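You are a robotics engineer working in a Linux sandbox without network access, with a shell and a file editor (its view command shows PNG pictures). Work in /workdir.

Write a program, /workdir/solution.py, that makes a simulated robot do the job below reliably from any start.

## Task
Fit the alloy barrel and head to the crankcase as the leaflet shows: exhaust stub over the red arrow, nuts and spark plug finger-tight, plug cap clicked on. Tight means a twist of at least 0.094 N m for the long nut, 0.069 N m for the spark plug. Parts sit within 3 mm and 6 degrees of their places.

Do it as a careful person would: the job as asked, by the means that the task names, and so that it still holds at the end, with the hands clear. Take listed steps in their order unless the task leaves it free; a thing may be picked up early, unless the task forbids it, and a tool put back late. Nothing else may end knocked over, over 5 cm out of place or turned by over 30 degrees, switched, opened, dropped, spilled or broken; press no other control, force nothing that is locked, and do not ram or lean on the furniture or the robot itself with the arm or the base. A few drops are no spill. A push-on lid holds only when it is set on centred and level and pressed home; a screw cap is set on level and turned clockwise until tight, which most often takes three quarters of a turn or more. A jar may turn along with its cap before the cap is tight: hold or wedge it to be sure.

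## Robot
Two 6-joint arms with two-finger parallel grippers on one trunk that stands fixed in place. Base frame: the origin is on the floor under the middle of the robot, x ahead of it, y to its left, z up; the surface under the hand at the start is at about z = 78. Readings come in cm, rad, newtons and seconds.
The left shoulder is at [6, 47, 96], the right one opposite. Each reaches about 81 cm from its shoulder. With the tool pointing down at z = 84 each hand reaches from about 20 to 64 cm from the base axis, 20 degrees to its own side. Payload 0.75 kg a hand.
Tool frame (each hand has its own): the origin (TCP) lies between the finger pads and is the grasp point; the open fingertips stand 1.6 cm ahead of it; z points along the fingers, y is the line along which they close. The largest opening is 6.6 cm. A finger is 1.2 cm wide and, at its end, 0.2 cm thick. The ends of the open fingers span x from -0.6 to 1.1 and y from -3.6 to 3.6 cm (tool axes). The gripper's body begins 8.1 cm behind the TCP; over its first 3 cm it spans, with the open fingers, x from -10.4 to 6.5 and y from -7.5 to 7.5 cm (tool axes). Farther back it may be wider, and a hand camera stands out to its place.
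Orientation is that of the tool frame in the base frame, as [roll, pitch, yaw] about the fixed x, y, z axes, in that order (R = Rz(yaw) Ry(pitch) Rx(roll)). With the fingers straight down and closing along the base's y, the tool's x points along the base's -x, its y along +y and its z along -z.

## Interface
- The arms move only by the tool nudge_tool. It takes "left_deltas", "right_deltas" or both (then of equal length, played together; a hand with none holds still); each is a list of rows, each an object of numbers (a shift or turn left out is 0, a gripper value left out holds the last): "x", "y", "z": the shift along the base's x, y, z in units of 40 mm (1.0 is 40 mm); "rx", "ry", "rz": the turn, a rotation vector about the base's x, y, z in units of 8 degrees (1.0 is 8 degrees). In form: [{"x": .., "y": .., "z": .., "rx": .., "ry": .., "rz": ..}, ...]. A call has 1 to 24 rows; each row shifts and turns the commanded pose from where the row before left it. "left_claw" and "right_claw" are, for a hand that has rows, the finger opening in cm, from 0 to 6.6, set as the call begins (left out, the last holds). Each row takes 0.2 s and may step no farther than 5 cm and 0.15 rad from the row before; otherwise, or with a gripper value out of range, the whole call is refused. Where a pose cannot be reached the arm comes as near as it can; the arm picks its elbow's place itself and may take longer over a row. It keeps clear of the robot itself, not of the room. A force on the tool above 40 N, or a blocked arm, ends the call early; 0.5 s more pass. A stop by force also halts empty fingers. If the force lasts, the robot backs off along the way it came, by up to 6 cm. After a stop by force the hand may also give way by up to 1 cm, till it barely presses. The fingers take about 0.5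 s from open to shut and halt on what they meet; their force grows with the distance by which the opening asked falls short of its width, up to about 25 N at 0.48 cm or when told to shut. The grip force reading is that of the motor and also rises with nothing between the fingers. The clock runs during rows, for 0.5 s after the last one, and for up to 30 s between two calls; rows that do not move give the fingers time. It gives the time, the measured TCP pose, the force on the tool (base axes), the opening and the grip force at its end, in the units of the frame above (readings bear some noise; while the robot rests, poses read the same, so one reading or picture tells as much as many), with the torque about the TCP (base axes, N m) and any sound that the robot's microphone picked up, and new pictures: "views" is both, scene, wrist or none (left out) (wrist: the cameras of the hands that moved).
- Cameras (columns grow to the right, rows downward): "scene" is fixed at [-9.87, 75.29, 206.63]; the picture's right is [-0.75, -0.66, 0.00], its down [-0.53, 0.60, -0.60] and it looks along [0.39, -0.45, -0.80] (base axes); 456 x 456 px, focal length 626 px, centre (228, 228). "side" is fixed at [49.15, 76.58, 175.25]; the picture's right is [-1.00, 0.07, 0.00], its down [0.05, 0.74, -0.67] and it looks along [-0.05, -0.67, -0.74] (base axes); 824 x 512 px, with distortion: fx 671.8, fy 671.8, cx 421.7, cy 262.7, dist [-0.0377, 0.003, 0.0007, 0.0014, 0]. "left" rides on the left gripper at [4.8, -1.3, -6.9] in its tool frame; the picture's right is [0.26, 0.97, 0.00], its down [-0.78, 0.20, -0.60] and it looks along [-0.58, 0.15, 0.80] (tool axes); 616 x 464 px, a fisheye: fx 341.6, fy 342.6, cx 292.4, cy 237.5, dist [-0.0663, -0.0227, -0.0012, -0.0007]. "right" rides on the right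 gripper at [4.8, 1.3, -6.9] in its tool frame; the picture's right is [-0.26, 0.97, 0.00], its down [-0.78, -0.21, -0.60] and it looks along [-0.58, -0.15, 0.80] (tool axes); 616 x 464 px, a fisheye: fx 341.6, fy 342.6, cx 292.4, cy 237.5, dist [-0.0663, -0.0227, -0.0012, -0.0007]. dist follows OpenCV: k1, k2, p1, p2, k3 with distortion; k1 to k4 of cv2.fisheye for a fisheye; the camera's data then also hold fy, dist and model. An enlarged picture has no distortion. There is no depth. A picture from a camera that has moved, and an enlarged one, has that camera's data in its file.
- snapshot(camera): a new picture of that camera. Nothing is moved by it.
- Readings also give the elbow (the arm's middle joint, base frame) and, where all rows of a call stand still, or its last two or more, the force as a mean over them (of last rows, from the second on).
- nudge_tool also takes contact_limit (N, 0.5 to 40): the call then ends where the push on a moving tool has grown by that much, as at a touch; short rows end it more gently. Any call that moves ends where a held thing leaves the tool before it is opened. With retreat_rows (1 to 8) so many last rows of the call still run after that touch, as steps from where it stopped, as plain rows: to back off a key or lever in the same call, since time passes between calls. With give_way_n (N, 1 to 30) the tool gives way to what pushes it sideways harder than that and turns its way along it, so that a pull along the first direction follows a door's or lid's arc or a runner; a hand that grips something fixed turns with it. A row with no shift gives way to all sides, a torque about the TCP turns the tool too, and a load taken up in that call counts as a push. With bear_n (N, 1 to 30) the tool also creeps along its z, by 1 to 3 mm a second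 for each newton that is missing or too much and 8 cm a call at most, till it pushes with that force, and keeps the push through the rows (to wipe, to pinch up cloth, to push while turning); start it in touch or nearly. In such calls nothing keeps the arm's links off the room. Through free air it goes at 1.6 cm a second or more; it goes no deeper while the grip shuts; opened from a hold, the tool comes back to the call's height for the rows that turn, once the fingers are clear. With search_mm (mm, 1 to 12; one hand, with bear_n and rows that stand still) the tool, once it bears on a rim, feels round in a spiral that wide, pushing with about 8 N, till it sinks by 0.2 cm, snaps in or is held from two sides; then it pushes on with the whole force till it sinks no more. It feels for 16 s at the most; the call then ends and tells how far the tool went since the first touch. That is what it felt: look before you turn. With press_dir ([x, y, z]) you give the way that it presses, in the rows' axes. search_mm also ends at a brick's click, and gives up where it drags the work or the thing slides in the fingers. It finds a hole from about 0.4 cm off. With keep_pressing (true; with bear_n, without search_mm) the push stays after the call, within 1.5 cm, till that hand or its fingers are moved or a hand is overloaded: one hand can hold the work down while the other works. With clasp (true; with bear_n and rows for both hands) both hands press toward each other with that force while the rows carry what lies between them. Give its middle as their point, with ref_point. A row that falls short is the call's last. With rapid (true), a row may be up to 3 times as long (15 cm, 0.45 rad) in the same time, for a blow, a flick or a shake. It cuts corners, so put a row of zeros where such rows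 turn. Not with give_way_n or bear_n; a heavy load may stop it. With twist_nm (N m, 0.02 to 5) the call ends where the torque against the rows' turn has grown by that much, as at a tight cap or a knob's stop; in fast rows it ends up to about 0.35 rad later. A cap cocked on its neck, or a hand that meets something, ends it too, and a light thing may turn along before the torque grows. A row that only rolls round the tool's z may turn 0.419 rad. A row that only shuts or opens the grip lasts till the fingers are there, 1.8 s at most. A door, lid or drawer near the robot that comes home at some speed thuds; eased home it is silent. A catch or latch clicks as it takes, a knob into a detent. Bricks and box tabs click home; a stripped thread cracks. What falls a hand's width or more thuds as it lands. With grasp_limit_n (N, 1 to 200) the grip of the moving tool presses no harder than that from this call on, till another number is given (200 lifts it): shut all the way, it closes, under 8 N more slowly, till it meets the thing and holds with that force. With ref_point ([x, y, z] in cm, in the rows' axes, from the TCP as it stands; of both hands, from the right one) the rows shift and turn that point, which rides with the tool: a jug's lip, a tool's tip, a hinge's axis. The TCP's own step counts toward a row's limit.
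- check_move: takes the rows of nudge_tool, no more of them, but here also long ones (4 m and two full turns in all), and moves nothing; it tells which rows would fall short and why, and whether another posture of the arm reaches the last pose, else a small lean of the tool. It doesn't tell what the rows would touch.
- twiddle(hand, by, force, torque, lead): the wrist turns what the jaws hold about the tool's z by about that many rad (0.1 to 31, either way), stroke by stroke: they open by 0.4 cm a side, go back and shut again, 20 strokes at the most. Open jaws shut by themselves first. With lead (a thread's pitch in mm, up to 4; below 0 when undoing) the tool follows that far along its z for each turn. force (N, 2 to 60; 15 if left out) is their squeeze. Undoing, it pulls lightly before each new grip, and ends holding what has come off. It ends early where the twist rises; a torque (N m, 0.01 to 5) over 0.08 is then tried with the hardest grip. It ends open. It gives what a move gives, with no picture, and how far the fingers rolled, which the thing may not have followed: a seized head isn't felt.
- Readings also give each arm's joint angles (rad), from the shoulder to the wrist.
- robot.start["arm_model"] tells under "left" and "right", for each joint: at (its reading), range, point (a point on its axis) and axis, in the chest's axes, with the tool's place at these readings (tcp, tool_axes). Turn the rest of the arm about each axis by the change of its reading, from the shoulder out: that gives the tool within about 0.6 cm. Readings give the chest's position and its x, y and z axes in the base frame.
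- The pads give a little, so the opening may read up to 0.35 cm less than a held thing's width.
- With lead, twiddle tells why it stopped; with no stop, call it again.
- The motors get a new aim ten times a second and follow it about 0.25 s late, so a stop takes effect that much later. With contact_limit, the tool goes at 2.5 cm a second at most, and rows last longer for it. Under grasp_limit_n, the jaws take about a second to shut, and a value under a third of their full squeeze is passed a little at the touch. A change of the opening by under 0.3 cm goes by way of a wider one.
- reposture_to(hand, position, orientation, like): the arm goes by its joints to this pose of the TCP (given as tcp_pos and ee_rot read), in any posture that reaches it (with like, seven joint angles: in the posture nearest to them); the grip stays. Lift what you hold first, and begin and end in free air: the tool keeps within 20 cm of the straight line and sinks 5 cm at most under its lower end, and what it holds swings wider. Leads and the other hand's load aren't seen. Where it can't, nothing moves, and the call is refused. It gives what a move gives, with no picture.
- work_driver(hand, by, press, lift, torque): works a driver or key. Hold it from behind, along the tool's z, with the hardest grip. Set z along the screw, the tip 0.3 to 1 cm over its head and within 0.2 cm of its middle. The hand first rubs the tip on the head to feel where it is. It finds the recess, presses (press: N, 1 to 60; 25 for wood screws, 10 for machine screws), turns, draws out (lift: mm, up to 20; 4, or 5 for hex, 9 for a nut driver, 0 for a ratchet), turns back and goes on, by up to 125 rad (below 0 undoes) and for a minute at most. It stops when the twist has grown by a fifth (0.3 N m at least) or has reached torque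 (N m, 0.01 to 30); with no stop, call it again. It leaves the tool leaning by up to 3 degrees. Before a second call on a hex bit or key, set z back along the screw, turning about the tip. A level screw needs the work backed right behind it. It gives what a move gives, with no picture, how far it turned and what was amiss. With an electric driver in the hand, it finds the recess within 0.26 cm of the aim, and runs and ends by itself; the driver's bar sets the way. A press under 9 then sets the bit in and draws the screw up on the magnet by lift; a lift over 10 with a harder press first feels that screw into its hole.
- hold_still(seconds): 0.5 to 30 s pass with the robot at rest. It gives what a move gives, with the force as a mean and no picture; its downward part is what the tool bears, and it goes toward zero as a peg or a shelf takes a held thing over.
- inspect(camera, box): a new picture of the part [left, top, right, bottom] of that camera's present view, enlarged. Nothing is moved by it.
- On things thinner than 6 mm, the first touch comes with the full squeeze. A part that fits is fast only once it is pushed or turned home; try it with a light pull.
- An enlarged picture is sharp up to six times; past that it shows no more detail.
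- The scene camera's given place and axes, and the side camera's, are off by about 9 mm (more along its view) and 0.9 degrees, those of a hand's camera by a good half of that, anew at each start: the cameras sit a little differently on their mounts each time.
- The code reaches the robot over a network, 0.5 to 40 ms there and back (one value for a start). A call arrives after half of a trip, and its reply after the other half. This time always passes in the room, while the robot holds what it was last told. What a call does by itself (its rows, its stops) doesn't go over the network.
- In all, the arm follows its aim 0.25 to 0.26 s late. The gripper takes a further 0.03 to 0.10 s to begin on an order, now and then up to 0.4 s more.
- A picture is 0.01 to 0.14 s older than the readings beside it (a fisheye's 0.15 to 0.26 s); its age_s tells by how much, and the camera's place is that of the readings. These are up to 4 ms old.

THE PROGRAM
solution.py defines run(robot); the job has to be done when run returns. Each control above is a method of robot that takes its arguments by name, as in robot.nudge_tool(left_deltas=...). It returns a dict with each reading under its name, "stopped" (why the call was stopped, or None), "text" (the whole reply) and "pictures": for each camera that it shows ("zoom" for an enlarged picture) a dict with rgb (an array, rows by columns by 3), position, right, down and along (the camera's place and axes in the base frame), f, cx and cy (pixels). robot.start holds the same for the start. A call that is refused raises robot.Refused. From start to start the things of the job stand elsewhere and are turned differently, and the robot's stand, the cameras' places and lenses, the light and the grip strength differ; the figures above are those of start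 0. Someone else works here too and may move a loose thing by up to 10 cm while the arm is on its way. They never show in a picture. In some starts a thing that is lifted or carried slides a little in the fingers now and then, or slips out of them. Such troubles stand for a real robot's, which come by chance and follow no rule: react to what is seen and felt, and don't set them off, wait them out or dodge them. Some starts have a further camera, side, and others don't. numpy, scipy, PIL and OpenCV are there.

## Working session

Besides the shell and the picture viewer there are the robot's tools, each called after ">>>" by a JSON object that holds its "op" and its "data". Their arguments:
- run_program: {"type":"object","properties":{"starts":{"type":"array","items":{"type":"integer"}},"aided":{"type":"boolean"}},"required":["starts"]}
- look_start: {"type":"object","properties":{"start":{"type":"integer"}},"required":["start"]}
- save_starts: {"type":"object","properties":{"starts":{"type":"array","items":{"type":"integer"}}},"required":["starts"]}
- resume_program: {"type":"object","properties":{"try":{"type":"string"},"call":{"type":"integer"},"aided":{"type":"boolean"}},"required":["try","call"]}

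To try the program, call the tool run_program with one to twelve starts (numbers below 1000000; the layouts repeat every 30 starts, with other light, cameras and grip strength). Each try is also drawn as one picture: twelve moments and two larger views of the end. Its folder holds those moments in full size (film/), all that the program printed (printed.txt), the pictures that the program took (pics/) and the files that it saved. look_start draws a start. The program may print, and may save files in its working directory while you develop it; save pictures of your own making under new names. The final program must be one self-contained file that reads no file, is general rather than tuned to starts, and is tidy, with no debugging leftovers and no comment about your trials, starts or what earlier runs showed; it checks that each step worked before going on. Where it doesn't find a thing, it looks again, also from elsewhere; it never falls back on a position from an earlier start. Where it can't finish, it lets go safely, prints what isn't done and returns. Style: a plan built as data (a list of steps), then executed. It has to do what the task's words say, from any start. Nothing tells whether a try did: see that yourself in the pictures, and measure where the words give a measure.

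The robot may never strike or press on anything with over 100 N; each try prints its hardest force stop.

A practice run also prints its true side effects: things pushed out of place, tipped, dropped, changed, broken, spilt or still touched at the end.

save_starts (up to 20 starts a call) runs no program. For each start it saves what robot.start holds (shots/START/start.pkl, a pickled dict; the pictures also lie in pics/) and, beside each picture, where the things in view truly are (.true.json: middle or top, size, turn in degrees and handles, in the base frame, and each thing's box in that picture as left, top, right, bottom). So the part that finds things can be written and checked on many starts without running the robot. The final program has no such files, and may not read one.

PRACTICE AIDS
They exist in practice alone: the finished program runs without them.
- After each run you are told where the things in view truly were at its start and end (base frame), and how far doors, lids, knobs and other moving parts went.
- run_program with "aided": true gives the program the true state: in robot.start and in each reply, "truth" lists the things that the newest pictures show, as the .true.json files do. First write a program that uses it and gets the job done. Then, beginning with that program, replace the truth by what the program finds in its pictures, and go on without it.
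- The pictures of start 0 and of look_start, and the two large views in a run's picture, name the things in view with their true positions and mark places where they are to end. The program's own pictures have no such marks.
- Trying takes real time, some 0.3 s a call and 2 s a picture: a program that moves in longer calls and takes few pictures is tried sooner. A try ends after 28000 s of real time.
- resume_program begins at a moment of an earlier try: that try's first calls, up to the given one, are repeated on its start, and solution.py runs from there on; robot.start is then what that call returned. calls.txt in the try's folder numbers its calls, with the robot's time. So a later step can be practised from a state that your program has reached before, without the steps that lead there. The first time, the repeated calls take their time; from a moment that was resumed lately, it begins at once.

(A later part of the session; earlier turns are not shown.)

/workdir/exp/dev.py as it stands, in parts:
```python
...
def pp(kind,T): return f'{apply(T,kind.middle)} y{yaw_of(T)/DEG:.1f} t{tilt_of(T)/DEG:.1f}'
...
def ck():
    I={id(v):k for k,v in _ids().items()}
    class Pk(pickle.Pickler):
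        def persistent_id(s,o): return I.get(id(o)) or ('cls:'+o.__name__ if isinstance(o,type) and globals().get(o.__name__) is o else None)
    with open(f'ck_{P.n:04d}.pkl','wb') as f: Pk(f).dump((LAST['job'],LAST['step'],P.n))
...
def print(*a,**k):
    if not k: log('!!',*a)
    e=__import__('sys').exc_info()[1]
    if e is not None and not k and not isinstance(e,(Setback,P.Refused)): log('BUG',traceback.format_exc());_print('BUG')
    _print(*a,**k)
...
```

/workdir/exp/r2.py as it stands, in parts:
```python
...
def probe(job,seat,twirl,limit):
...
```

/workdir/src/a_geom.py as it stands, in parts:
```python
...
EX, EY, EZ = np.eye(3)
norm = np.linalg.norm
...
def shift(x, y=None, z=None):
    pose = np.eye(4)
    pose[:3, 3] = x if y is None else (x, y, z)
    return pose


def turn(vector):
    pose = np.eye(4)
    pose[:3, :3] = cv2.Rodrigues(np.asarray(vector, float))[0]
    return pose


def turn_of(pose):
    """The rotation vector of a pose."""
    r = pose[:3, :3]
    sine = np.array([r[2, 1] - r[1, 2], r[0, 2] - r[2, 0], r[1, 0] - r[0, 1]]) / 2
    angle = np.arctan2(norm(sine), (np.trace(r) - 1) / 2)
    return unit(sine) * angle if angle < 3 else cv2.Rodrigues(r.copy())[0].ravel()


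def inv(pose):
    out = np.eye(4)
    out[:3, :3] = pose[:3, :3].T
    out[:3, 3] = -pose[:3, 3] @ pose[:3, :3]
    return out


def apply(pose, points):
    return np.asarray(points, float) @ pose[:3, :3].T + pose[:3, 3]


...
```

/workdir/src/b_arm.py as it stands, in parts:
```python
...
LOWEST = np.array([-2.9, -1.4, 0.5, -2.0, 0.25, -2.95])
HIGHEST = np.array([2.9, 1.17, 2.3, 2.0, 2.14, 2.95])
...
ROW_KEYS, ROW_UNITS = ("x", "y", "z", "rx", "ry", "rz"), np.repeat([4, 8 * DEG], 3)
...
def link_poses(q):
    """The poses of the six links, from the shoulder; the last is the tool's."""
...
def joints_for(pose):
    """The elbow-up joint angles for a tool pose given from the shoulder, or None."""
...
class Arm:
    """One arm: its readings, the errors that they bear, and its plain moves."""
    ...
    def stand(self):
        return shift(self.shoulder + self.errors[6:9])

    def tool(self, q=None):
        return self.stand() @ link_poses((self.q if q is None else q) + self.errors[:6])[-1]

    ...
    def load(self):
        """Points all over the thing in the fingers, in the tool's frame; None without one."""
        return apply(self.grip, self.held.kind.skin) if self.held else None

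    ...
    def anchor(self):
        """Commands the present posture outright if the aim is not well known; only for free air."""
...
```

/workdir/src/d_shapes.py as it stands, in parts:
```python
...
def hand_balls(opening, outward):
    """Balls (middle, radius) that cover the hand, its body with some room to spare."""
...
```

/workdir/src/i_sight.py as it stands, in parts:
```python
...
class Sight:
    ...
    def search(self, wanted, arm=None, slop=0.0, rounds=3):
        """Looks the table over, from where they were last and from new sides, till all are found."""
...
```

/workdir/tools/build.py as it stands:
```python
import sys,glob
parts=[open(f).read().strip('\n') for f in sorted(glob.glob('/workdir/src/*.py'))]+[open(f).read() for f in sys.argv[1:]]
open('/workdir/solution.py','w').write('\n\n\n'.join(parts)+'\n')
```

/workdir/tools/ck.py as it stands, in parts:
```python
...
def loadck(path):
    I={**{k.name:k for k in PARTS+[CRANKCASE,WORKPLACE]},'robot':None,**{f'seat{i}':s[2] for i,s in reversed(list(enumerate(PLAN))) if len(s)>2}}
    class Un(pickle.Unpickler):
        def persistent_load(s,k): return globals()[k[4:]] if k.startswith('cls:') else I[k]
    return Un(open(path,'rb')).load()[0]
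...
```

```bash
cd /workdir; cat tools/ck.py; cat tools/fake.py; cat tools/fakeall.sh; cat src/e_kinds.py
```

```text
exec(open('/workdir/tools/env.py').read())
def loadck(path):
    I={**{k.name:k for k in PARTS+[CRANKCASE,WORKPLACE]},'robot':None,**{f'seat{i}':s[2] for i,s in reversed(list(enumerate(PLAN))) if len(s)>2}}
    class Un(pickle.Unpickler):
        def persistent_load(s,k): return globals()[k[4:]] if k.startswith('cls:') else I[k]
    return Un(open(path,'rb')).load()[0]
def records(p):
    f=open(p,'rb')
    while f.peek(1): yield pickle.load(f)
def views(run,**want):
    out=[]
    for z in records(run+'/views.pkl'):
        if all(z.get(k)==v for k,v in want.items()):
            v=View(dict(rgb=cv2.imdecode(z['jpg'],1),f=z['f'],cx=z['cx'],cy=z['cy']),z['pose'],[(fingers(z['w']),z['tool'])] if 'tool' in z else []);v.z=z;out.append(v)
    return out
exec(open('/workdir/tools/env.py').read())
sys.path.insert(0,'/workdir/tools');from lay import things
from scipy.spatial.transform import Rotation as Rot
class Fake:
    def __init__(s,n):
        s.start=pickle.load(open(f'/workdir/shots/{n}/start.pkl','rb'));s.r={k:v for k,v in s.start.items() if k not in('pictures',)};s.r['stopped']=None;s.n=0;s.t=0
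    Refused=KeyError
    def reposture_to(s,**k): raise KeyError
    def nudge_tool(s,**k):
        h='left' if 'left_deltas' in k else 'right';a=s.arms[h];T=a.__dict__.setdefault('T',link_poses(a.q)[-1]);s.n+=1
        for row in k[h+'_deltas']:
            d=np.array([row[x] for x in ROW_KEYS])*ROW_UNITS;assert norm(d[:3])<5 and norm(d[3:])<.15,d;T=moved(T,d);s.t+=.2
        a.T=T;q=joints_for(T);s.t+=.5
        s.r[h+'_joint angles']=np.insert(q*np.where(np.equal(JOINT_AXES,2),-a.outward,1),2,0);s.r[h+'_tcp_pos']=T[:3,3]+a.shoulder;s.r[h+'_ee_rot']=Rot.from_matrix(T[:3,:3]).as_euler('xyz')
        if h+'_claw' in k: s.r[h+'_gripper_width']=k[h+'_claw'] or s.w
        return dict(s.r)
PLAY[:]=0
def truepose(t,kind,B=None):
    c=np.array(t['centre']);yaw=t['yaw']*DEG;tilt=t.get('tilt') or 0
    if tilt>70: return flat(*c[:2],78 if c[2]<79.4 else 79.2,yaw+np.pi/2)@kind.rests[1]
    P=flat(*c[:2],t['foot_top_z'][0],yaw)
    if kind is BARREL: P=P@shift(0,.65,0)
    if tilt: m=apply(P,kind.middle);m[2]=c[2];P=shift(m)@turn(EY*tilt*DEG)@turn(EZ*yaw)@shift(-kind.middle)
    return P
def make(n,verbose=True):
    robot=Fake(n);job=Job(robot);robot.arms={a.side:a for a in job.scene.arms};sc=job.scene
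    for t in things(n):
        if 'board' in t['name']: sc.board.pose=flat(*t['centre'][:2],BOARD_TOP,(t['yaw']+90)*DEG)
        th=next((x for x in [sc.engine]+sc.parts if x.kind.name==t['name'] and x.pose is None),None)
        if th: th.pose=truepose(t,th.kind)
    for a in sc.arms: a.follow([np.r_[a.q[0],sc.home(a)[1:5],a.q[5]]])
    sc.surveyed=True
    return robot,job
Sight.measure=Sight.measure_grip=lambda *a,**k:True
Sight.relocate=lambda s,arm,th,poses,*a:setattr(th,"pose",flat(*poses[0][:2,3],79.2,yaw_of(poses[0]))) or True
Sight.refit=lambda *a,**k:(None,None)
Arm.heard=lambda s,x:s.held is not None or s.reply is not None
Sight.find_board=Sight.find_stub=Job.locate=Sight.find_arrow=Sight.sight_mark=lambda *a,**k:None
Job.look_at_seat=lambda s,seat:setattr(s.part_for(seat),'pose',s.base_of(seat).pose@seat.pose)
_roll=Arm.roll
def roll(s,a,*b,**k):
    _roll(s,a*(.1 if a>0 else 1),.1,1);return a>0
Arm.roll=roll
LOG=[]
_pick,_rel=Hands.pick,Hands.release
def pick(s,arm,thing,pinch):
    arm.robot.w=pinch.width;T=thing.pose@pinch.pose;LOG.append(f'{arm.side[0].upper()}:{thing.kind.name.split()[-1][:6]}({thing.middle()[0]:.0f},{thing.middle()[1]:.0f})L{180-tilt_of(T)/DEG:.0f}');_pick(s,arm,thing,pinch)
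def rel(s,arm):
    th=arm.held;_rel(s,arm);m=th.middle();LOG[-1]+='!' if m[2]>89.5 and th.kind is not CRANKCASE else f'>({m[0]:.0f},{m[1]:.0f})'+('_' if tilt_of(th.pose)>1 else '')+('^' if th.kind in GASKETS and m[2]>79.8 else 'FLAT' if th.kind in GASKETS else '')
Hands.pick,Hands.release=pick,rel
if __name__=='__main__':
  for n in map(int,sys.argv[1:]):
    robot,job=make(n);LOG.clear();t0=time.time()
    try:
        for name,f,*a in PLAN[2:]: f(job,*a)
        res='ok'
    except Setback as e:
        res=f'FAIL {name}: {e}'
        if 'free way' in res:
            import traceback;L=[f for f,_ in traceback.walk_tb(e.__traceback__)][-1].f_locals;a=L['arm']
            for q in (a.q,L['goal']): res+=f"\n  {a.tool(q)[:3,3]} q{q} "+str([(t.kind.name,round(c,2)) for t in job.scene.standing() for c in [job.scene.clearance(a,q,load=L['load'],things=[t])] if c<2.5])
    print(n,res,f'cpu {time.time()-t0:.0f} calls {robot.n} t {robot.t:.0f}',' '.join(LOG) if res!='ok' or len(sys.argv)<4 else (len(LOG),[l for l in LOG if 'gasket' in l and '!' not in l]),flush=True)
cd /workdir; export OMP_NUM_THREADS=1 OPENBLAS_NUM_THREADS=1
(python3 tools/fake.py $(seq 0 2 28) > /tmp/f0.txt 2>&1 & python3 tools/fake.py $(seq 1 2 29) > /tmp/f1.txt 2>&1; wait); cat /tmp/f0.txt /tmp/f1.txt | sort -n | sed -E 's/calls [0-9]+ t [0-9]+ //' | cut -c1-700
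# ---------------------------------------------------------------- kinds of things, and how to hold them

# A way to hold a thing: the tool's pose in its frame, its pose in the shut tool, its width between the
# fingers, their opening on the way, how poor a hold it is, what the hold is good for, and how much
# deeper the fingers go if nothing stops them.
Pinch = collections.namedtuple("Pinch", "pose grip width opening cost use deeper", defaults=[0.0])
TO_DRAG, TO_CARRY, TO_STAND, TO_MOUNT = range(-1, 3)
LYING = turn(EX * np.pi / 2)


def pinches(point, yaws, width, spare, pitches, mount=-1, cost=0.0, depth=0.0, skew=0):
    """The fingers close along y on a point, this deep from their tips, and pitch about that line; the
    whole is turned by each yaw (degrees). With a pitch up to mount the thing can be mounted. Fingers
    that come askew turn the thing square as they shut."""
    hands = [(pitch, turn(EZ * flip) @ turn(EY * (np.pi + pitch * DEG)) @ shift(EZ * depth - PAD))
             for flip in (0, np.pi) for pitch in pitches]
    places, askew = [turn(EZ * yaw * DEG) @ shift(point) for yaw in yaws], turn(EX * skew * DEG)
    return [Pinch(place @ askew @ hand, inv(place @ hand), width, min(width + 2 * spare, FULL_OPENING),
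                  cost + abs(pitch) / 150 + abs(skew) / 15, int(abs(pitch) <= mount) + int(abs(pitch) <= 50))
            for place in places for pitch, hand in hands]


def rod_pinches(width, height, others, steepest=135):
    """Ways to hold a small part: along its axis with the fingertips at a height, or anyhow at others."""
    holds = pinches(EZ * height, (0, 60, 120), width, 0.8, [0], mount=0)
    holds += pinches(EZ * height, (20, 40, 80, 100, 140, 160), width, 0.8, [0], mount=0, cost=0.4)
    styles = [(0.8, 0.4, 0, 0.2), (0.4, 0.15, 0, 1.2), (0.9, 0.3, 25, 0.2), (0.9, 0.3, -25, 0.2),
              (1.1, 0.15, 40, 0.5), (1.1, 0.15, -40, 0.5)]
    for (spare, depth, skew, cost), z, yaw in itertools.product(styles, others, range(0, 180, 15)):
        holds += pinches(EZ * z, [yaw], width, spare, np.arange(-steepest, steepest + 1, 7.5), depth=depth,
                         skew=skew, cost=cost + 0.2 * (yaw % 60 > 0) + 0.4 * abs(z - others[0]))
    return holds


def nut_pinches():
    """From either end, since both are alike; or, as a last resort where it lies, by its two ends."""
    holds, over = rod_pinches(1.3, 1.7, (1.6, 2.3, 0.9), 90), shift(0, 0, 3.0) @ turn(EX * np.pi)
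    holds += [pinch._replace(pose=over @ pinch.pose) for pinch in holds]
    lying = LYING @ shift(0, 0, -1.5)
    for pitch, yaw in itertools.product(range(-48, 49, 3), range(-24, 25, 6)):
        holds += [pinch._replace(pose=inv(lying) @ pinch.pose, grip=pinch.grip @ lying, use=TO_CARRY, deeper=0.55)
                  for pinch in pinches([pitch / 90, 0, 0.35], [yaw], 3.1, 0.45, [pitch], cost=3 + abs(yaw) / 40)]
    return holds


def gasket_pinches(rim, bore):
    """Between two studs' holes, with a finger in the bore. Unless the tips have room to reach below it,
    the hand must stand square on it; else it can only drag it, with both tips in the bore."""
    yaws = [side + aside for side in range(0, 360, 90) for aside in (-15, 15)]
    holds = [pinch._replace(deeper=0.35)
             for pinch in pinches([0, (rim + bore) / 2, 0.02], yaws, rim - bore, 0.55, [0], mount=0, cost=1.0)]
    for pitch in range(-40, 41, 10):
        corner = 0.54 * abs(math.sin(pitch * DEG))
        holds += [pinch._replace(deeper=0.7 - below) for below in (0.55, 0.25) for pinch in pinches(
            [0, (rim + bore) / 2, corner - below], yaws, rim - bore, 0.55, [pitch], mount=20, cost=1.1 - 2 * below)]
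        holds += [pinch._replace(use=TO_DRAG, deeper=1.5) for skew in (0, 20, -20) for pinch in pinches(
            EZ * (corner + 0.3), range(0, 180, 20), 0.0, 0.1, [pitch], skew=skew)]
    return holds


def barrel_pinches():
    """By the wall, with a finger in the bore, which lets a pitched finger in only a little way."""
    holds = pinches([0, 3.82, 6.3], range(0, 360, 90), 3.65, 0.8, (-10, 0, 10), mount=10, depth=0.15)
    for pitch, aside, skew in itertools.product((15, 22, 30, 38, -15, -22, -30, -38), (0, 20, -20), (0, 8, -8)):
        holds += pinches([-pitch / 55, 3.65, 7.0], range(aside, 340, 90), 3.95, 0.7, [pitch], mount=15,
                         cost=0.5 + abs(pitch) / 20 + abs(aside) / 40, skew=skew)
    return holds


def stud_pinches():
    """By the root of a stud, from outside."""
    around = pinches(EZ * (DECK + 1.8), range(0, 180, 15), 0.55, 0.7, (30, -30, 38, -38, 46, -46, 54, -54), depth=1.0)
    return [pinch._replace(pose=shift(*stud, 0) @ pinch.pose, grip=pinch.grip @ shift(*-stud, 0),
                           cost=unit(pinch.pose[:2, 2]) @ unit(stud))
            for stud in STUDS for pinch in around if unit(pinch.pose[:2, 2]) @ unit(stud) < -0.4]


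class Kind:
    """A sort of thing: its shape, the turn after which it looks alike, and how it is held and rests.
    Its bulk is what fingers meet: the shape, and a disc (radius, bottom, top) where it has a rim."""

    def __init__(self, name, shape, period=360, colour=None, holds=(), foot=0.0, lying=None, rim=None, weight=0.0):
        self.name, self.shape, self.period, self.colour = name, shape, period * DEG, colour
        self.holds, self.foot, self.weight = holds, foot, weight
        self.pinches = Pinch(*map(np.array, zip(*holds))) if holds else None     # the holds as arrays
        self.bulk = Shape(1.0).add(shape, np.eye(4))
        if rim:
            self.bulk.prism(ring(rim[0] + 0.1, 20), *rim[1:])
        corners = np.concatenate(shape.solids)
        self.height = corners[:, 2].max()
        self.radius = norm(corners[:, :2], axis=1).max()
        self.fair = 0.58 if self.radius < 2 else 0.7      # the merit of a fit that counts as finding it
        self.middle = EZ * self.height / 2
        self.size = norm(corners - self.middle, axis=1).max()
        self.rests = [np.eye(4)] + ([] if lying is None else [lying @ shift(-self.middle)])
        points = np.concatenate(self.bulk.solids + [shape.edges[:, :3]])
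        self.skin = points[np.unique(points // 0.8, axis=0, return_index=True)[1]]


FIXTURES = fixtures_shape()
STUB = stub_shape().prism(rectangle(4.68, 4.68, 1.55, steps=3), 2.8, 8.0)      # with the fins that hide it
WORKPLACE = Kind("board", workplace_shape())
CRANKCASE = Kind("crankcase", crankcase_shape(), 360, "blue", stud_pinches())
BASE_GASKET = Kind("base gasket", gasket_shape(3.891, 0.99, 2.551), 90, "green",
                   gasket_pinches(4.85, 2.55), foot=4.9, rim=(4.85, 0, 0.1))
HEAD_GASKET = Kind("copper head gasket", gasket_shape(3.585, 0.8, 2.096), 90, "copper",
                   gasket_pinches(4.55, 2.1), foot=4.6, rim=(4.55, 0, 0.1))
BARREL = Kind("alloy barrel", barrel_shape(), 360, "metal", barrel_pinches(), foot=3.2, rim=(5.65, 1.4, 8.0),
              weight=4.5)
HEAD = Kind("cylinder head", head_shape(), 180, "metal", foot=5.7, rim=(5.65, 0, 1.15), weight=2.8,
            holds=pinches(EZ * 2.05, [90], 5.83, 0.5, range(-40, 41, 10), mount=20, depth=0.15))
NUT = Kind("long nut", nut_shape(), 60, "brass", nut_pinches(), foot=1.5, lying=shift(0, 0, 0.65) @ LYING)
PLUG = Kind("spark plug", plug_shape(), 60, "metal", rod_pinches(1.05, 3.3, (3.6, 4.6)), foot=1.5,
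            lying=shift(0, 0, 0.77) @ turn(EX * 95 * DEG) @ turn(EZ * 30 * DEG))
CAP = Kind("plug cap", cap_shape(), 0, "red", rod_pinches(1.95, 2.4, (2.2, 3.4)), foot=1.8,
           lying=shift(0, 0, 1.0) @ LYING)
ENGINE = Kind("finished engine", CRANKCASE.shape, rim=(6.2, DECK, 22.0))
GASKETS = [BASE_GASKET, HEAD_GASKET]
PARTS = GASKETS + [BARREL, HEAD, NUT, NUT, NUT, NUT, PLUG, CAP]
```

```bash
cd /workdir; export OMP_NUM_THREADS=1 OPENBLAS_NUM_THREADS=1; cat > /tmp/a.py <<'E'
exec(open('/workdir/tools/ck.py').read())
for run,n,side in [('050_start534',1046,0),('050_start534',1058,0),('050_start534',1067,0),('050_start534',1076,0),('050_start534',1088,0),('050_start481',769,1),('050_start481',781,1),('046_start474',1174,0)]:
    try: job=loadck(f'/workdir/runs/{run}/ck_{n:04d}.pkl')
    except Exception as e: print(run,n,e);continue
    a=job.scene.arms[side];L=[a.shoulder+p[:3,3] for p in link_poses(a.q)];T=a.tool()
    print(run,n,a.q.round(2),'elbow',L[2].round(1),'wrist',L[3].round(1),'tcp',L[5].round(1),'x',T[:3,0].round(2),'y',T[:3,1].round(2),'cam',apply(T,[-8.2,0,-13]).round(1))
E
python3 /tmp/a.py; grep -n "def hand_balls" -A22 src/d_shapes.py; cat tools/env.py | head -20
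```

```text
050_start534 1046 [ 1.23  0.46  1.97 -1.73  0.42 -1.05] elbow [ 12.3 -29.4 120.2] wrist [ 18.8 -11.1  97.4] tcp [30.6 -1.7 84.3] x [0.52 0.4  0.75] y [ 0.56 -0.83  0.05] cam [ 20.5 -12.1  86.8]
050_start534 1058 [ 1.23  0.47  1.95 -1.69  0.43 -1.08] elbow [ 12.3 -29.3 120.1] wrist [ 19.1 -10.5  97.6] tcp [31.1 -1.3 84.7] x [0.53 0.38 0.76] y [ 0.54 -0.84  0.04] cam [ 20.8 -11.6  87. ]
050_start534 1067 [ 1.23  0.46  1.96 -1.7   0.44 -1.07] elbow [ 12.2 -29.4 120.2] wrist [ 18.8 -10.8  97.6] tcp [31.  -1.6 84.7] x [0.53 0.39 0.76] y [ 0.54 -0.84  0.05] cam [ 20.6 -11.9  87. ]
050_start534 1076 [ 1.23  0.47  1.96 -1.68  0.43 -1.08] elbow [ 12.3 -29.2 120.1] wrist [ 19.  -10.7  97.4] tcp [30.9 -1.6 84.3] x [0.54 0.39 0.75] y [ 0.54 -0.84  0.04] cam [ 20.6 -11.8  86.8]
050_start534 1088 [ 1.23  0.46  1.96 -1.71  0.42 -1.07] elbow [ 12.2 -29.4 120.2] wrist [ 18.8 -10.8  97.7] tcp [30.7 -1.3 84.8] x [0.52 0.39 0.76] y [ 0.56 -0.83  0.04] cam [ 20.5 -11.8  87.1]
050_start481 769 [-1.11  0.39  2.13  0.89  1.05  0.74] elbow [ 13.5  31.7 121.4] wrist [21.2 16.  97. ] tcp [31.9 24.7 82.6] x [0.57 0.42 0.7 ] y [ 0.59 -0.8  -0.  ] cam [20.2 15.  86.2]
050_start481 781 [-1.12  0.41  2.12  0.9   1.05  0.73] elbow [ 13.6  31.2 121.1] wrist [21.1 15.8 96.4] tcp [31.9 24.6 82.1] x [0.57 0.42 0.71] y [ 0.59 -0.8  -0.  ] cam [20.1 14.9 85.6]
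046_start474 1174 [ 1.34  0.97  0.97 -0.8   1.51 -1.03] elbow [ 12.5 -19.7 108. ] wrist [19.   7.5 97.1] tcp [32.1  0.3 83.8] x [ 0.58 -0.4   0.71] y [-0.59 -0.81  0.02] cam [20.2  7.2 86.6]
34:def hand_balls(opening, outward):
35-    """Balls (middle, radius) that cover the hand, its body with some room to spare."""
36-    balls = [[x, y, -10, 2.5] for x in (-1.6, 1.6) for y in np.linspace(-6, 6, 7)]
37-    balls += [[5.4, -1.4 * outward, -7.8, 2.2], [-8.2, 0, -13, 4.1], [-4.5, 0, -13, 2.6]]
38-    balls += [[0, 0, z, 4.0] for z in (-13.5, -17, -20)]
39-    for depth in (0, 0.5, 1, 1.6, 2.3, 3.1, 4, 5, 6, 7, 8.3):
40-        a, b, c, d = finger_corners(opening, depth)
41-        count = int(norm(a - c) / 0.9) + 2
42-        for x, y, z in np.r_[np.linspace(a, c, count), np.linspace(b, d, count)]:
43-            balls += [[x, y, z, 0.04 * depth], [x, -y, z, 0.04 * depth]]
44-    return np.array(balls)
45-
46-
47-def plate(half, corner, z0, z1, bore=None):
48-    """A square plate with round corners and a hole for each stud."""
49-    shape = Shape(0.3).loop(rectangle(half, half, corner), z1)
50-    for stud in STUDS:
51-        shape.circle(0.39, z1, stud)
52-    if bore:
53-        shape.circle(bore, z1)
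54-    return shape.prism(rectangle(half, half, corner, steps=3), z0, z1)
55-
56-
import sys,pickle,glob,json,time
for _f in sorted(glob.glob('/workdir/src/*.py')): exec(compile(open(_f).read(),_f,'exec'))
np.set_printoptions(suppress=True,linewidth=190,precision=2)
def campose(z): return frame(z['position'],z['along'],z['right'])
def draw(view,items,img=None,col=(255,0,255)):
    img=view.rgb.copy() if img is None else img
    for sh,po in items:
        _,px,n=view.outline(sh,po)
        for p in px: cv2.circle(img,tuple(np.round(p*16).astype(int)),16,col,-1,cv2.LINE_AA,4)
    return img
def save(ims,name='m',cols=3,scale=1):
    ims=[cv2.resize(i,(int(616*scale),int(616*scale)),interpolation=cv2.INTER_AREA) for i in ims]
    cols=min(cols,len(ims))
    while len(ims)%cols: ims.append(0*ims[0])
    cv2.imwrite(f'/workdir/pics/{name}.png',np.vstack([np.hstack(ims[i:i+cols]) for i in range(0,len(ims),cols)])[...,::-1])
def plot(panels,name='p',W=1400,H=150):
    out=[]
    for title,curves in panels:
        im=np.full((H,W,3),255,np.uint8);xs=np.concatenate([c[0] for c in curves]);ys=np.concatenate([c[1] for c in curves])
        x0,x1,y0,y1=xs.min(),xs.max(),ys.min(),ys.max()+1e-9
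```

View /workdir/start0/pics/000_scene.png

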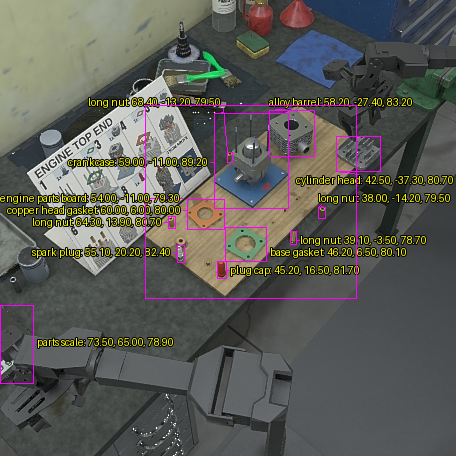

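```bash
cd /workdir; cat > exp/r9.py <<'E'
def run(robot):
    import re
    rng=np.random.default_rng(1);out=[]
    for side in ('right','left'):
        arm=Arm(robot,side);arm.anchor()
        T0=arm.tool();n=0
        while n<170:
            p=[rng.uniform(22,42),rng.uniform(-62,15)*-arm.outward,rng.uniform(80,95)]
            T=shift(p)@turn(EZ*rng.uniform(-1.6,1.6))@turn(EY*(np.pi-rng.uniform(0,1.0)))@turn(EZ*rng.uniform(-3.1,3.1))
            q=joints_for(inv(arm.stand())@T)
            if q is None or not ((q>LOWEST).all() and (q<HIGHEST).all()): continue
            B=hand_balls(6.6,arm.outward);low=(apply(T,B[:,:3])[:,0]-B[:,3]).min()
            if not 10<low<19: continue
            qs=[arm.q+(np.r_[q[0],q[1]-.5,q[2:]]-arm.q)*s for s in np.linspace(0,1,13)]+[q-[0,u,0,0,0,0] for u in (.4,.3,.2,.15,.1,.05,0)]
            Ps=[link_poses(x)[-1] for x in qs]
            steps=[np.r_[(b-a)[:3,3],turn_of(b@inv(a))] for a,b in zip(Ps,Ps[1:])]
            rows=[dict(zip(ROW_KEYS,(s/ROW_UNITS).round(6).tolist())) for s in steps]
            try: r=robot.check_move(**{side+'_deltas':rows})['text']
            except robot.Refused as e: r='REF '+str(e)
            n+=1;out.append((side,q,T,r))
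    import pickle;pickle.dump(out,open('probe.pkl','wb'))
    for o in out[:6]: print(o[3][:300])
E
python3 tools/build.py exp/r9.py
```

```text
(no output)
```

>>> {"op": "run_program", "data": {"starts": [534], "aided": true}}

```text
start 534: the program ran to its end; ended at 2 s after 342 calls; force stops 0; side effects: none; picture: runs/051_start534/film.png
truly, at the start (base frame, cm): crankcase middle [59.5, -21.3, 88.9], turned -166.0 degrees; base gasket middle [36.2, 1.5, 80.1], turned -84.0 degrees; alloy barrel middle [57.5, -39.3, 83.2], turned 86.0 degrees; copper head gasket middle [50.0, 1.0, 80.0], turned -98.0 degrees; cylinder head middle [38.1, -34.3, 80.7], turned -158.0 degrees; long nut middle [43.9, 11.0, 80.7], turned 80.0 degrees; long nut middle [48.0, -41.6, 80.7], turned 164.0 degrees; long nut middle [32.2, -17.2, 80.7], turned -177.0 degrees; long nut middle [28.4, 6.8, 79.5], turned 34.0 degrees; spark plug middle [51.3, 19.6, 81.2], turned 129.0 degrees; plug cap middle [51.7, 10.9, 81.7], turned 168.0 degrees; engine parts board middle [44.0, -16.0, 79.3], turned -90.0 degrees; engine leaflet middle [68.6, 10.3, 91.3], turned -88.0 degrees
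truly, at the end (base frame, cm): crankcase middle [59.5, -21.3, 88.9], turned -166.0 degrees; base gasket middle [36.2, 1.5, 80.1], turned -84.0 degrees; alloy barrel middle [57.5, -39.3, 83.2], turned 86.0 degrees; copper head gasket middle [50.0, 1.0, 80.0], turned -98.0 degrees; cylinder head middle [38.1, -34.3, 80.7], turned -158.0 degrees; long nut middle [43.9, 11.0, 80.7], turned 80.0 degrees; long nut middle [48.0, -41.6, 80.7], turned 164.0 degrees; long nut middle [32.2, -17.2, 80.7], turned -177.0 degrees; long nut middle [28.4, 6.8, 79.5], turned 34.0 degrees; spark plug middle [51.3, 19.6, 81.2], turned 129.0 degrees; plug cap middle [51.7, 10.9, 81.7], turned 168.0 degrees; engine parts board middle [44.0, -16.0, 79.3], turned -90.0 degrees; engine leaflet middle [68.6, 10.3, 91.3], turned -88.0 degrees
every row is in reach
right hand would fall short: row 13, 14, 15, 16, 17, 18, 19 (row 13: the arm would meet the other arm; short by 1.2 cm and 0.017 rad; another posture of the arm reaches the last pose)
every row is in reach
every row is in reach
right hand would fall short: row 14, 15, 16, 17, 18, 19 (row 14: the arm would meet the other arm; short by 0.6 cm and 0.017 rad; no clear posture reaches the last pose from here; it does with the tool turned by [0.244, -0.035, 0.087] rad about the base axes)
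right hand would fall short: row 14, 15, 16, 17, 18, 19 (row 14: the arm would meet the other arm; short by 2.0 cm and 0.035 rad; another posture of the arm reaches the last pose)
```

```bash
cd /workdir; export OMP_NUM_THREADS=1 OPENBLAS_NUM_THREADS=1; cat > /tmp/a.py <<'E'
exec(open('/workdir/tools/ck.py').read())
import re
D=pickle.load(open('/workdir/runs/051_start534/probe.pkl','rb'))
print(collections.Counter(re.sub(r'.*\(row \d+: |; short.*','',d[3]) for d in D))
R=[]
for side,q,T,r in D:
    if 'every' in r: k='ok'
    elif 'body' in r: k='BODY '+re.search(r'\(row (\d+)',r)[1]
    else: continue
    o=1 if side=='left' else -1
    B=hand_balls(6.6,o);p=apply(T,B[:,:3]);i=(p[:,0]-B[:,3]).argmin()
    R.append((round(p[i,0]-B[i,3],1),round(p[i,1]*o),round(p[i,2]),i,k))
R.sort()
print('|y|<25');print(' '.join(f'{r[0]}/{r[1]}/{r[2]}/{r[3]}:{r[4]};' for r in R if abs(r[1])<25))
print('rest body');print(' '.join(f'{r[0]}/{r[1]}/{r[2]}/{r[3]}:{r[4]};' for r in R if abs(r[1])>=25 and r[4]!='ok'))
print('rest ok');print(' '.join(f'{r[0]}/{r[1]}/{r[2]};' for r in R if abs(r[1])>=25 and r[4]=='ok' and r[0]<16))
E
python3 /tmp/a.py
```

```text
Counter({'every row is in reach': 274, 'the arm would meet the other arm': 61, "the arm would meet the robot's body": 5})
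|y|<25
10.0/-1/95/15:ok; 10.0/16/100/15:ok; 10.1/11/94/15:ok; 10.1/18/103/19:ok; 10.3/-11/94/15:ok; 10.3/16/100/19:ok; 10.3/16/101/19:ok; 10.6/-5/99/19:ok; 10.6/7/95/19:ok; 10.6/18/98/19:ok; 10.8/-11/93/15:ok; 10.8/-6/110/19:ok; 10.8/5/94/15:ok; 10.8/7/95/13:ok; 10.8/11/97/15:ok; 10.8/18/98/19:ok; 10.9/12/96/15:ok; 10.9/18/107/19:ok; 11.2/-5/106/19:ok; 11.2/4/103/15:ok; 11.2/5/105/15:ok; 11.2/23/97/15:ok; 11.3/10/102/19:ok; 11.3/13/101/19:ok; 11.4/0/103/15:ok; 11.4/17/86/15:BODY 19; 11.4/22/97/15:ok; 11.4/22/103/15:ok; 11.5/-10/100/15:ok; 11.5/9/90/7:ok; 11.6/10/108/19:ok; 11.6/13/109/19:ok; 11.7/-5/89/15:ok; 11.8/20/107/19:ok; 11.9/-11/105/19:ok; 11.9/9/97/19:ok; 11.9/10/102/15:ok; 12.0/1/94/15:ok; 12.0/9/91/7:ok; 12.1/6/102/19:ok; 12.1/14/93/13:ok; 12.2/-6/95/19:ok; 12.2/8/91/15:ok; 12.2/16/93/19:ok; 12.3/-8/100/7:ok; 12.3/13/103/15:ok; 12.3/16/99/19:ok; 12.4/-8/89/15:ok; 12.4/-4/107/15:ok; 12.4/0/96/15:ok; 12.4/24/97/15:ok; 12.5/-3/101/0:ok; 12.5/3/103/19:ok; 12.6/0/94/15:ok; 12.6/6/99/15:ok; 12.6/8/93/15:ok; 12.6/17/107/15:ok; 12.8/-10/100/7:ok; 12.8/1/101/15:ok; 12.8/2/100/19:ok; 12.8/6/93/15:ok; 12.9/13/97/15:ok; 13.0/7/91/13:ok; 13.0/12/105/19:ok; 13.0/16/105/15:ok; 13.1/-2/90/6:BODY 19; 13.2/-6/90/0:ok; 13.2/-4/91/13:ok; 13.2/5/108/15:ok; 13.2/18/104/15:ok; 13.2/19/100/13:ok; 13.2/19/107/19:ok; 13.3/-9/103/19:ok; 13.3/-1/103/19:ok; 13.4/-5/95/13:ok; 13.4/5/100/19:ok; 13.5/-6/107/19:ok; 13.5/9/101/15:ok; 13.5/11/93/19:ok; 13.5/15/95/7:ok; 13.5/17/99/7:ok; 13.5/19/105/15:ok; 13.6/10/94/19:ok; 13.6/15/99/19:ok; 13.7/4/97/15:ok; 13.7/7/89/7:BODY 19; 13.7/15/103/15:ok; 13.8/-8/94/6:ok; 13.8/0/98/6:ok; 13.8/7/105/15:ok; 13.8/12/97/19:ok; 13.9/4/87/13:BODY 19; 13.9/5/112/19:ok; 13.9/6/105/19:ok; 13.9/14/97/19:ok; 14.0/23/104/7:ok; 14.1/-5/97/15:ok; 14.1/-5/101/13:ok; 14.1/20/94/15:ok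; 14.1/24/107/15:ok; 14.2/6/89/14:ok; 14.2/8/97/13:ok; 14.3/-5/99/19:ok; 14.3/22/101/7:ok; 14.4/1/102/19:ok; 14.4/5/102/15:ok; 14.4/8/89/15:ok; 14.4/12/95/0:ok; 14.5/5/93/15:ok; 14.5/5/93/19:ok; 14.5/10/100/19:ok; 14.6/8/93/7:ok; 14.7/-3/104/19:ok; 14.7/9/95/13:ok; 14.7/15/95/15:ok; 14.7/24/98/15:ok; 14.8/9/94/19:BODY 19; 14.8/9/95/15:ok; 14.8/16/88/14:ok; 14.9/-6/100/19:ok; 14.9/0/101/15:ok; 14.9/5/108/19:ok; 14.9/20/94/13:ok; 15.0/-7/91/13:ok; 15.0/-1/103/15:ok; 15.0/2/99/15:ok; 15.0/20/87/15:ok; 15.1/-9/98/19:ok; 15.1/0/99/15:ok; 15.1/10/101/19:ok; 15.1/17/103/15:ok; 15.2/-8/91/13:ok; 15.2/1/96/13:ok; 15.2/3/93/19:ok; 15.2/11/93/6:ok; 15.2/12/105/15:ok; 15.2/21/92/13:ok; 15.3/12/100/7:ok; 15.3/15/110/19:ok; 15.3/20/107/19:ok; 15.4/-12/90/14:ok; 15.4/9/101/0:ok; 15.4/20/94/19:ok; 15.5/-10/104/19:ok; 15.5/10/92/6:ok; 15.5/23/95/13:ok; 15.5/23/98/15:ok; 15.5/23/103/13:ok; 15.6/10/96/19:ok; 15.6/14/97/15:ok; 15.6/17/99/19:ok; 15.7/-7/105/19:ok; 15.7/-6/99/19:ok; 15.7/-2/94/15:ok; 15.7/-2/98/15:ok; 15.7/0/95/19:ok; 15.7/17/102/19:ok; 15.7/22/104/15:ok; 15.8/-4/91/13:ok; 15.8/5/102/15:ok; 15.8/16/99/19:ok; 16.0/5/93/15:ok; 16.1/3/102/19:ok; 16.1/13/96/13:ok; 16.2/1/97/13:ok; 16.2/5/96/13:ok; 16.2/6/110/19:ok; 16.3/6/99/7:ok; 16.3/17/103/6:ok; 16.3/19/103/15:ok; 16.4/-1/93/0:ok; 16.4/1/93/19:ok; 16.4/15/105/19:ok; 16.5/-10/93/7:ok; 16.6/-2/98/0:ok; 16.6/12/92/15:ok; 16.6/20/97/15:ok; 16.7/0/113/19:ok; 16.7/10/96/14:ok; 16.7/23/101/15:ok; 16.8/-6/94/15:ok; 16.8/-5/99/14:ok; 16.8/-4/103/7:ok; 16.9/10/101/7:ok; 16.9/10/113/19:ok; 16.9/13/100/13:ok; 16.9/19/99/15:ok; 16.9/21/112/19:ok; 16.9/23/96/14:ok; 17.0/2/107/19:ok; 17.0/13/92/19:ok; 17.0/14/97/15:ok; 17.0/17/94/13:ok; 17.1/-9/98/19:ok; 17.1/-7/105/19:ok; 17.1/18/99/19:ok; 17.2/0/103/19:ok; 17.2/8/96/13:ok; 17.2/11/108/19:ok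; 17.2/18/93/15:ok; 17.2/22/94/13:ok; 17.3/7/96/15:ok; 17.3/8/89/13:ok; 17.3/10/94/19:ok; 17.4/-5/102/19:ok; 17.4/20/85/14:ok; 17.5/-5/99/15:ok; 17.5/0/93/15:ok; 17.6/-12/88/14:ok; 17.6/-4/89/15:ok; 17.6/0/93/13:ok; 17.6/10/96/14:ok; 17.6/13/102/6:ok; 17.6/14/90/13:ok; 17.7/10/95/7:ok; 17.7/20/95/14:ok; 17.8/-2/107/19:ok; 17.9/-1/101/19:ok; 17.9/9/101/19:ok; 17.9/14/107/19:ok; 17.9/19/94/19:ok; 18.0/6/88/13:ok; 18.0/6/106/15:ok; 18.1/15/100/14:ok; 18.2/6/102/19:ok; 18.2/15/96/15:ok; 18.2/17/98/0:ok; 18.4/-5/104/13:ok; 18.5/-9/99/19:ok; 18.5/8/106/15:ok; 18.5/10/106/15:ok; 18.5/16/102/7:ok; 18.5/17/98/19:ok; 18.6/-2/100/7:ok; 18.6/8/106/19:ok; 18.6/11/97/15:ok; 18.6/12/94/15:ok; 18.6/21/91/7:ok; 18.7/-8/103/19:ok; 18.7/10/96/6:ok; 18.7/14/100/14:ok; 18.8/15/92/14:ok; 18.8/19/103/15:ok; 18.8/21/96/6:ok; 18.9/5/104/19:ok; 18.9/16/105/15:ok; 18.9/22/101/14:ok; 18.9/23/101/6:ok; 19.0/0/101/15:ok;
rest body

rest ok
10.8/25/97; 11.3/31/103; 11.5/26/95; 11.6/25/97; 12.1/29/105; 12.4/25/101; 12.5/26/99; 13.8/27/102; 13.9/27/102; 14.1/27/104; 14.2/26/107; 14.7/65/103; 15.3/27/89; 15.7/25/100;
```

```bash
cd /workdir; python3 - <<'E'
s=open('exp/r9.py').read()
s=s.replace("low=(apply(T,B[:,:3])[:,0]-B[:,3]).min()","pp=apply(T,B[:,:3]);low=(norm(np.maximum(np.c_[pp[:,0]-18,np.abs(pp[:,1])-14,pp[:,2]-80],0),axis=1)-B[:,3]).min()")
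s=s.replace("if not 10<low<19","if not 0<low<6.5").replace("rng.uniform(22,42),rng.uniform(-62,15)","rng.uniform(16,38),rng.uniform(-32,5)").replace("rng.uniform(80,95)","rng.uniform(79.5,90)").replace("n<170","n<200").replace("    for o in out[:6]: print(o[3][:300])\n","")
open('exp/r9.py','w').write(s)
E
python3 tools/build.py exp/r9.py
```

```text
(no output)
```

>>> {"op": "run_program", "data": {"starts": [534], "aided": true}}

```text
start 534: the program ran to its end; ended at 2 s after 402 calls; force stops 0; side effects: none; picture: runs/052_start534/film.png
truly, at the start (base frame, cm): crankcase middle [59.5, -21.3, 88.9], turned -166.0 degrees; base gasket middle [36.2, 1.5, 80.1], turned -84.0 degrees; alloy barrel middle [57.5, -39.3, 83.2], turned 86.0 degrees; copper head gasket middle [50.0, 1.0, 80.0], turned -98.0 degrees; cylinder head middle [38.1, -34.3, 80.7], turned -158.0 degrees; long nut middle [43.9, 11.0, 80.7], turned 80.0 degrees; long nut middle [48.0, -41.6, 80.7], turned 164.0 degrees; long nut middle [32.2, -17.2, 80.7], turned -177.0 degrees; long nut middle [28.4, 6.8, 79.5], turned 34.0 degrees; spark plug middle [51.3, 19.6, 81.2], turned 129.0 degrees; plug cap middle [51.7, 10.9, 81.7], turned 168.0 degrees; engine parts board middle [44.0, -16.0, 79.3], turned -90.0 degrees; engine leaflet middle [68.6, 10.3, 91.3], turned -88.0 degrees
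truly, at the end (base frame, cm): crankcase middle [59.5, -21.3, 88.9], turned -166.0 degrees; base gasket middle [36.2, 1.5, 80.1], turned -84.0 degrees; alloy barrel middle [57.5, -39.3, 83.2], turned 86.0 degrees; copper head gasket middle [50.0, 1.0, 80.0], turned -98.0 degrees; cylinder head middle [38.1, -34.3, 80.7], turned -158.0 degrees; long nut middle [43.9, 11.0, 80.7], turned 80.0 degrees; long nut middle [48.0, -41.6, 80.7], turned 164.0 degrees; long nut middle [32.2, -17.2, 80.7], turned -177.0 degrees; long nut middle [28.4, 6.8, 79.5], turned 34.0 degrees; spark plug middle [51.3, 19.6, 81.2], turned 129.0 degrees; plug cap middle [51.7, 10.9, 81.7], turned 168.0 degrees; engine parts board middle [44.0, -16.0, 79.3], turned -90.0 degrees; engine leaflet middle [68.6, 10.3, 91.3], turned -88.0 degrees
```

```bash
cd /workdir; export OMP_NUM_THREADS=1 OPENBLAS_NUM_THREADS=1; cat > /tmp/a.py <<'E'
exec(open('/workdir/tools/ck.py').read())
import re
D=pickle.load(open('/workdir/runs/051_start534/probe.pkl','rb'))+pickle.load(open('/workdir/runs/052_start534/probe.pkl','rb'))
print(collections.Counter(re.sub(r'.*\(row \d+: |; short.*','',d[3]) for d in D))
S=[]
def balls(side,T,q):
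    o=1 if side=='left' else -1
    B=hand_balls(6.6,o)[:20];p=apply(T,B[:,:3]);F=hand_balls(6.6,o)[20:]
    return np.r_[np.c_[p,B[:,3]],np.c_[apply(T,F[:,:3]),F[:,3]]]
for side,q,T,r in D:
    if 'every' in r or 'body' in r: S.append((balls(side,T,q),'body' in r))
E=[]
for run,n,side in [('050_start534',1046,0),('050_start534',1058,0),('050_start481',769,1),('050_start481',781,1),('046_start474',1174,0)]:
    a=loadck(f'/workdir/runs/{run}/ck_{n:04d}.pkl').scene.arms[side];E.append(balls(a.side,shift(a.shoulder)@link_poses(a.q)[-1],a.q))
A=np.array([s[0] for s in S]);Y=np.array([s[1] for s in S]);E=np.array(E)
def gap(A,xf,yh,zt): return (norm(np.maximum(np.stack([A[...,0]-xf,np.abs(A[...,1])-yh,A[...,2]-zt],-1),0),axis=-1)-A[...,3]).min(1)
res=[]
for xf,yh,zt in itertools.product(np.arange(10,22,1.),np.arange(10,24,1.),np.arange(76,88,1.)):
    g=gap(A,xf,yh,zt);th=g[Y].max();res.append(((g[~Y]<th).sum(),xf,yh,zt,round(th,2),gap(E,xf,yh,zt).round(1)))
res.sort(key=lambda r:r[0])
for r in res[:12]: print(r)
E
python3 /tmp/a.py
```

```text
Counter({'every row is in reach': 542, 'the arm would meet the other arm': 111, "the arm would meet the robot's body": 87})
(np.int64(23), np.float64(17.0), np.float64(22.0), np.float64(82.0), np.float64(1.06), array([0.9, 1.3, 1.3, 0.8, 0.8]))
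(np.int64(23), np.float64(17.0), np.float64(22.0), np.float64(83.0), np.float64(0.26), array([-0. ,  0.4,  0.5,  0. , -0.1]))
(np.int64(24), np.float64(17.0), np.float64(23.0), np.float64(82.0), np.float64(1.03), array([0.9, 1.3, 1.3, 0.8, 0.8]))
(np.int64(24), np.float64(17.0), np.float64(23.0), np.float64(83.0), np.float64(0.26), array([-0. ,  0.4,  0.5,  0. , -0.1]))
(np.int64(26), np.float64(17.0), np.float64(20.0), np.float64(84.0), np.float64(-0.06), array([-0.9, -0.5, -0.1, -0.5, -0.9]))
(np.int64(26), np.float64(17.0), np.float64(21.0), np.float64(84.0), np.float64(-0.06), array([-0.9, -0.5, -0.1, -0.5, -0.9]))
(np.int64(26), np.float64(17.0), np.float64(22.0), np.float64(84.0), np.float64(-0.06), array([-0.9, -0.5, -0.1, -0.5, -0.9]))
(np.int64(27), np.float64(17.0), np.float64(23.0), np.float64(84.0), np.float64(-0.06), array([-0.9, -0.5, -0.1, -0.5, -0.9]))
(np.int64(27), np.float64(18.0), np.float64(23.0), np.float64(83.0), np.float64(0.0), array([-0.4, -0. , -0.1, -0.7, -0.6]))
(np.int64(30), np.float64(16.0), np.float64(21.0), np.float64(81.0), np.float64(2.4), array([2.2, 2.6, 2.7, 2.2, 2.1]))
(np.int64(30), np.float64(17.0), np.float64(21.0), np.float64(83.0), np.float64(0.39), array([-0. ,  0.4,  0.5,  0. , -0.1]))
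(np.int64(31), np.float64(16.0), np.float64(22.0), np.float64(81.0), np.float64(2.4), array([2.2, 2.6, 2.7, 2.2, 2.1]))
```

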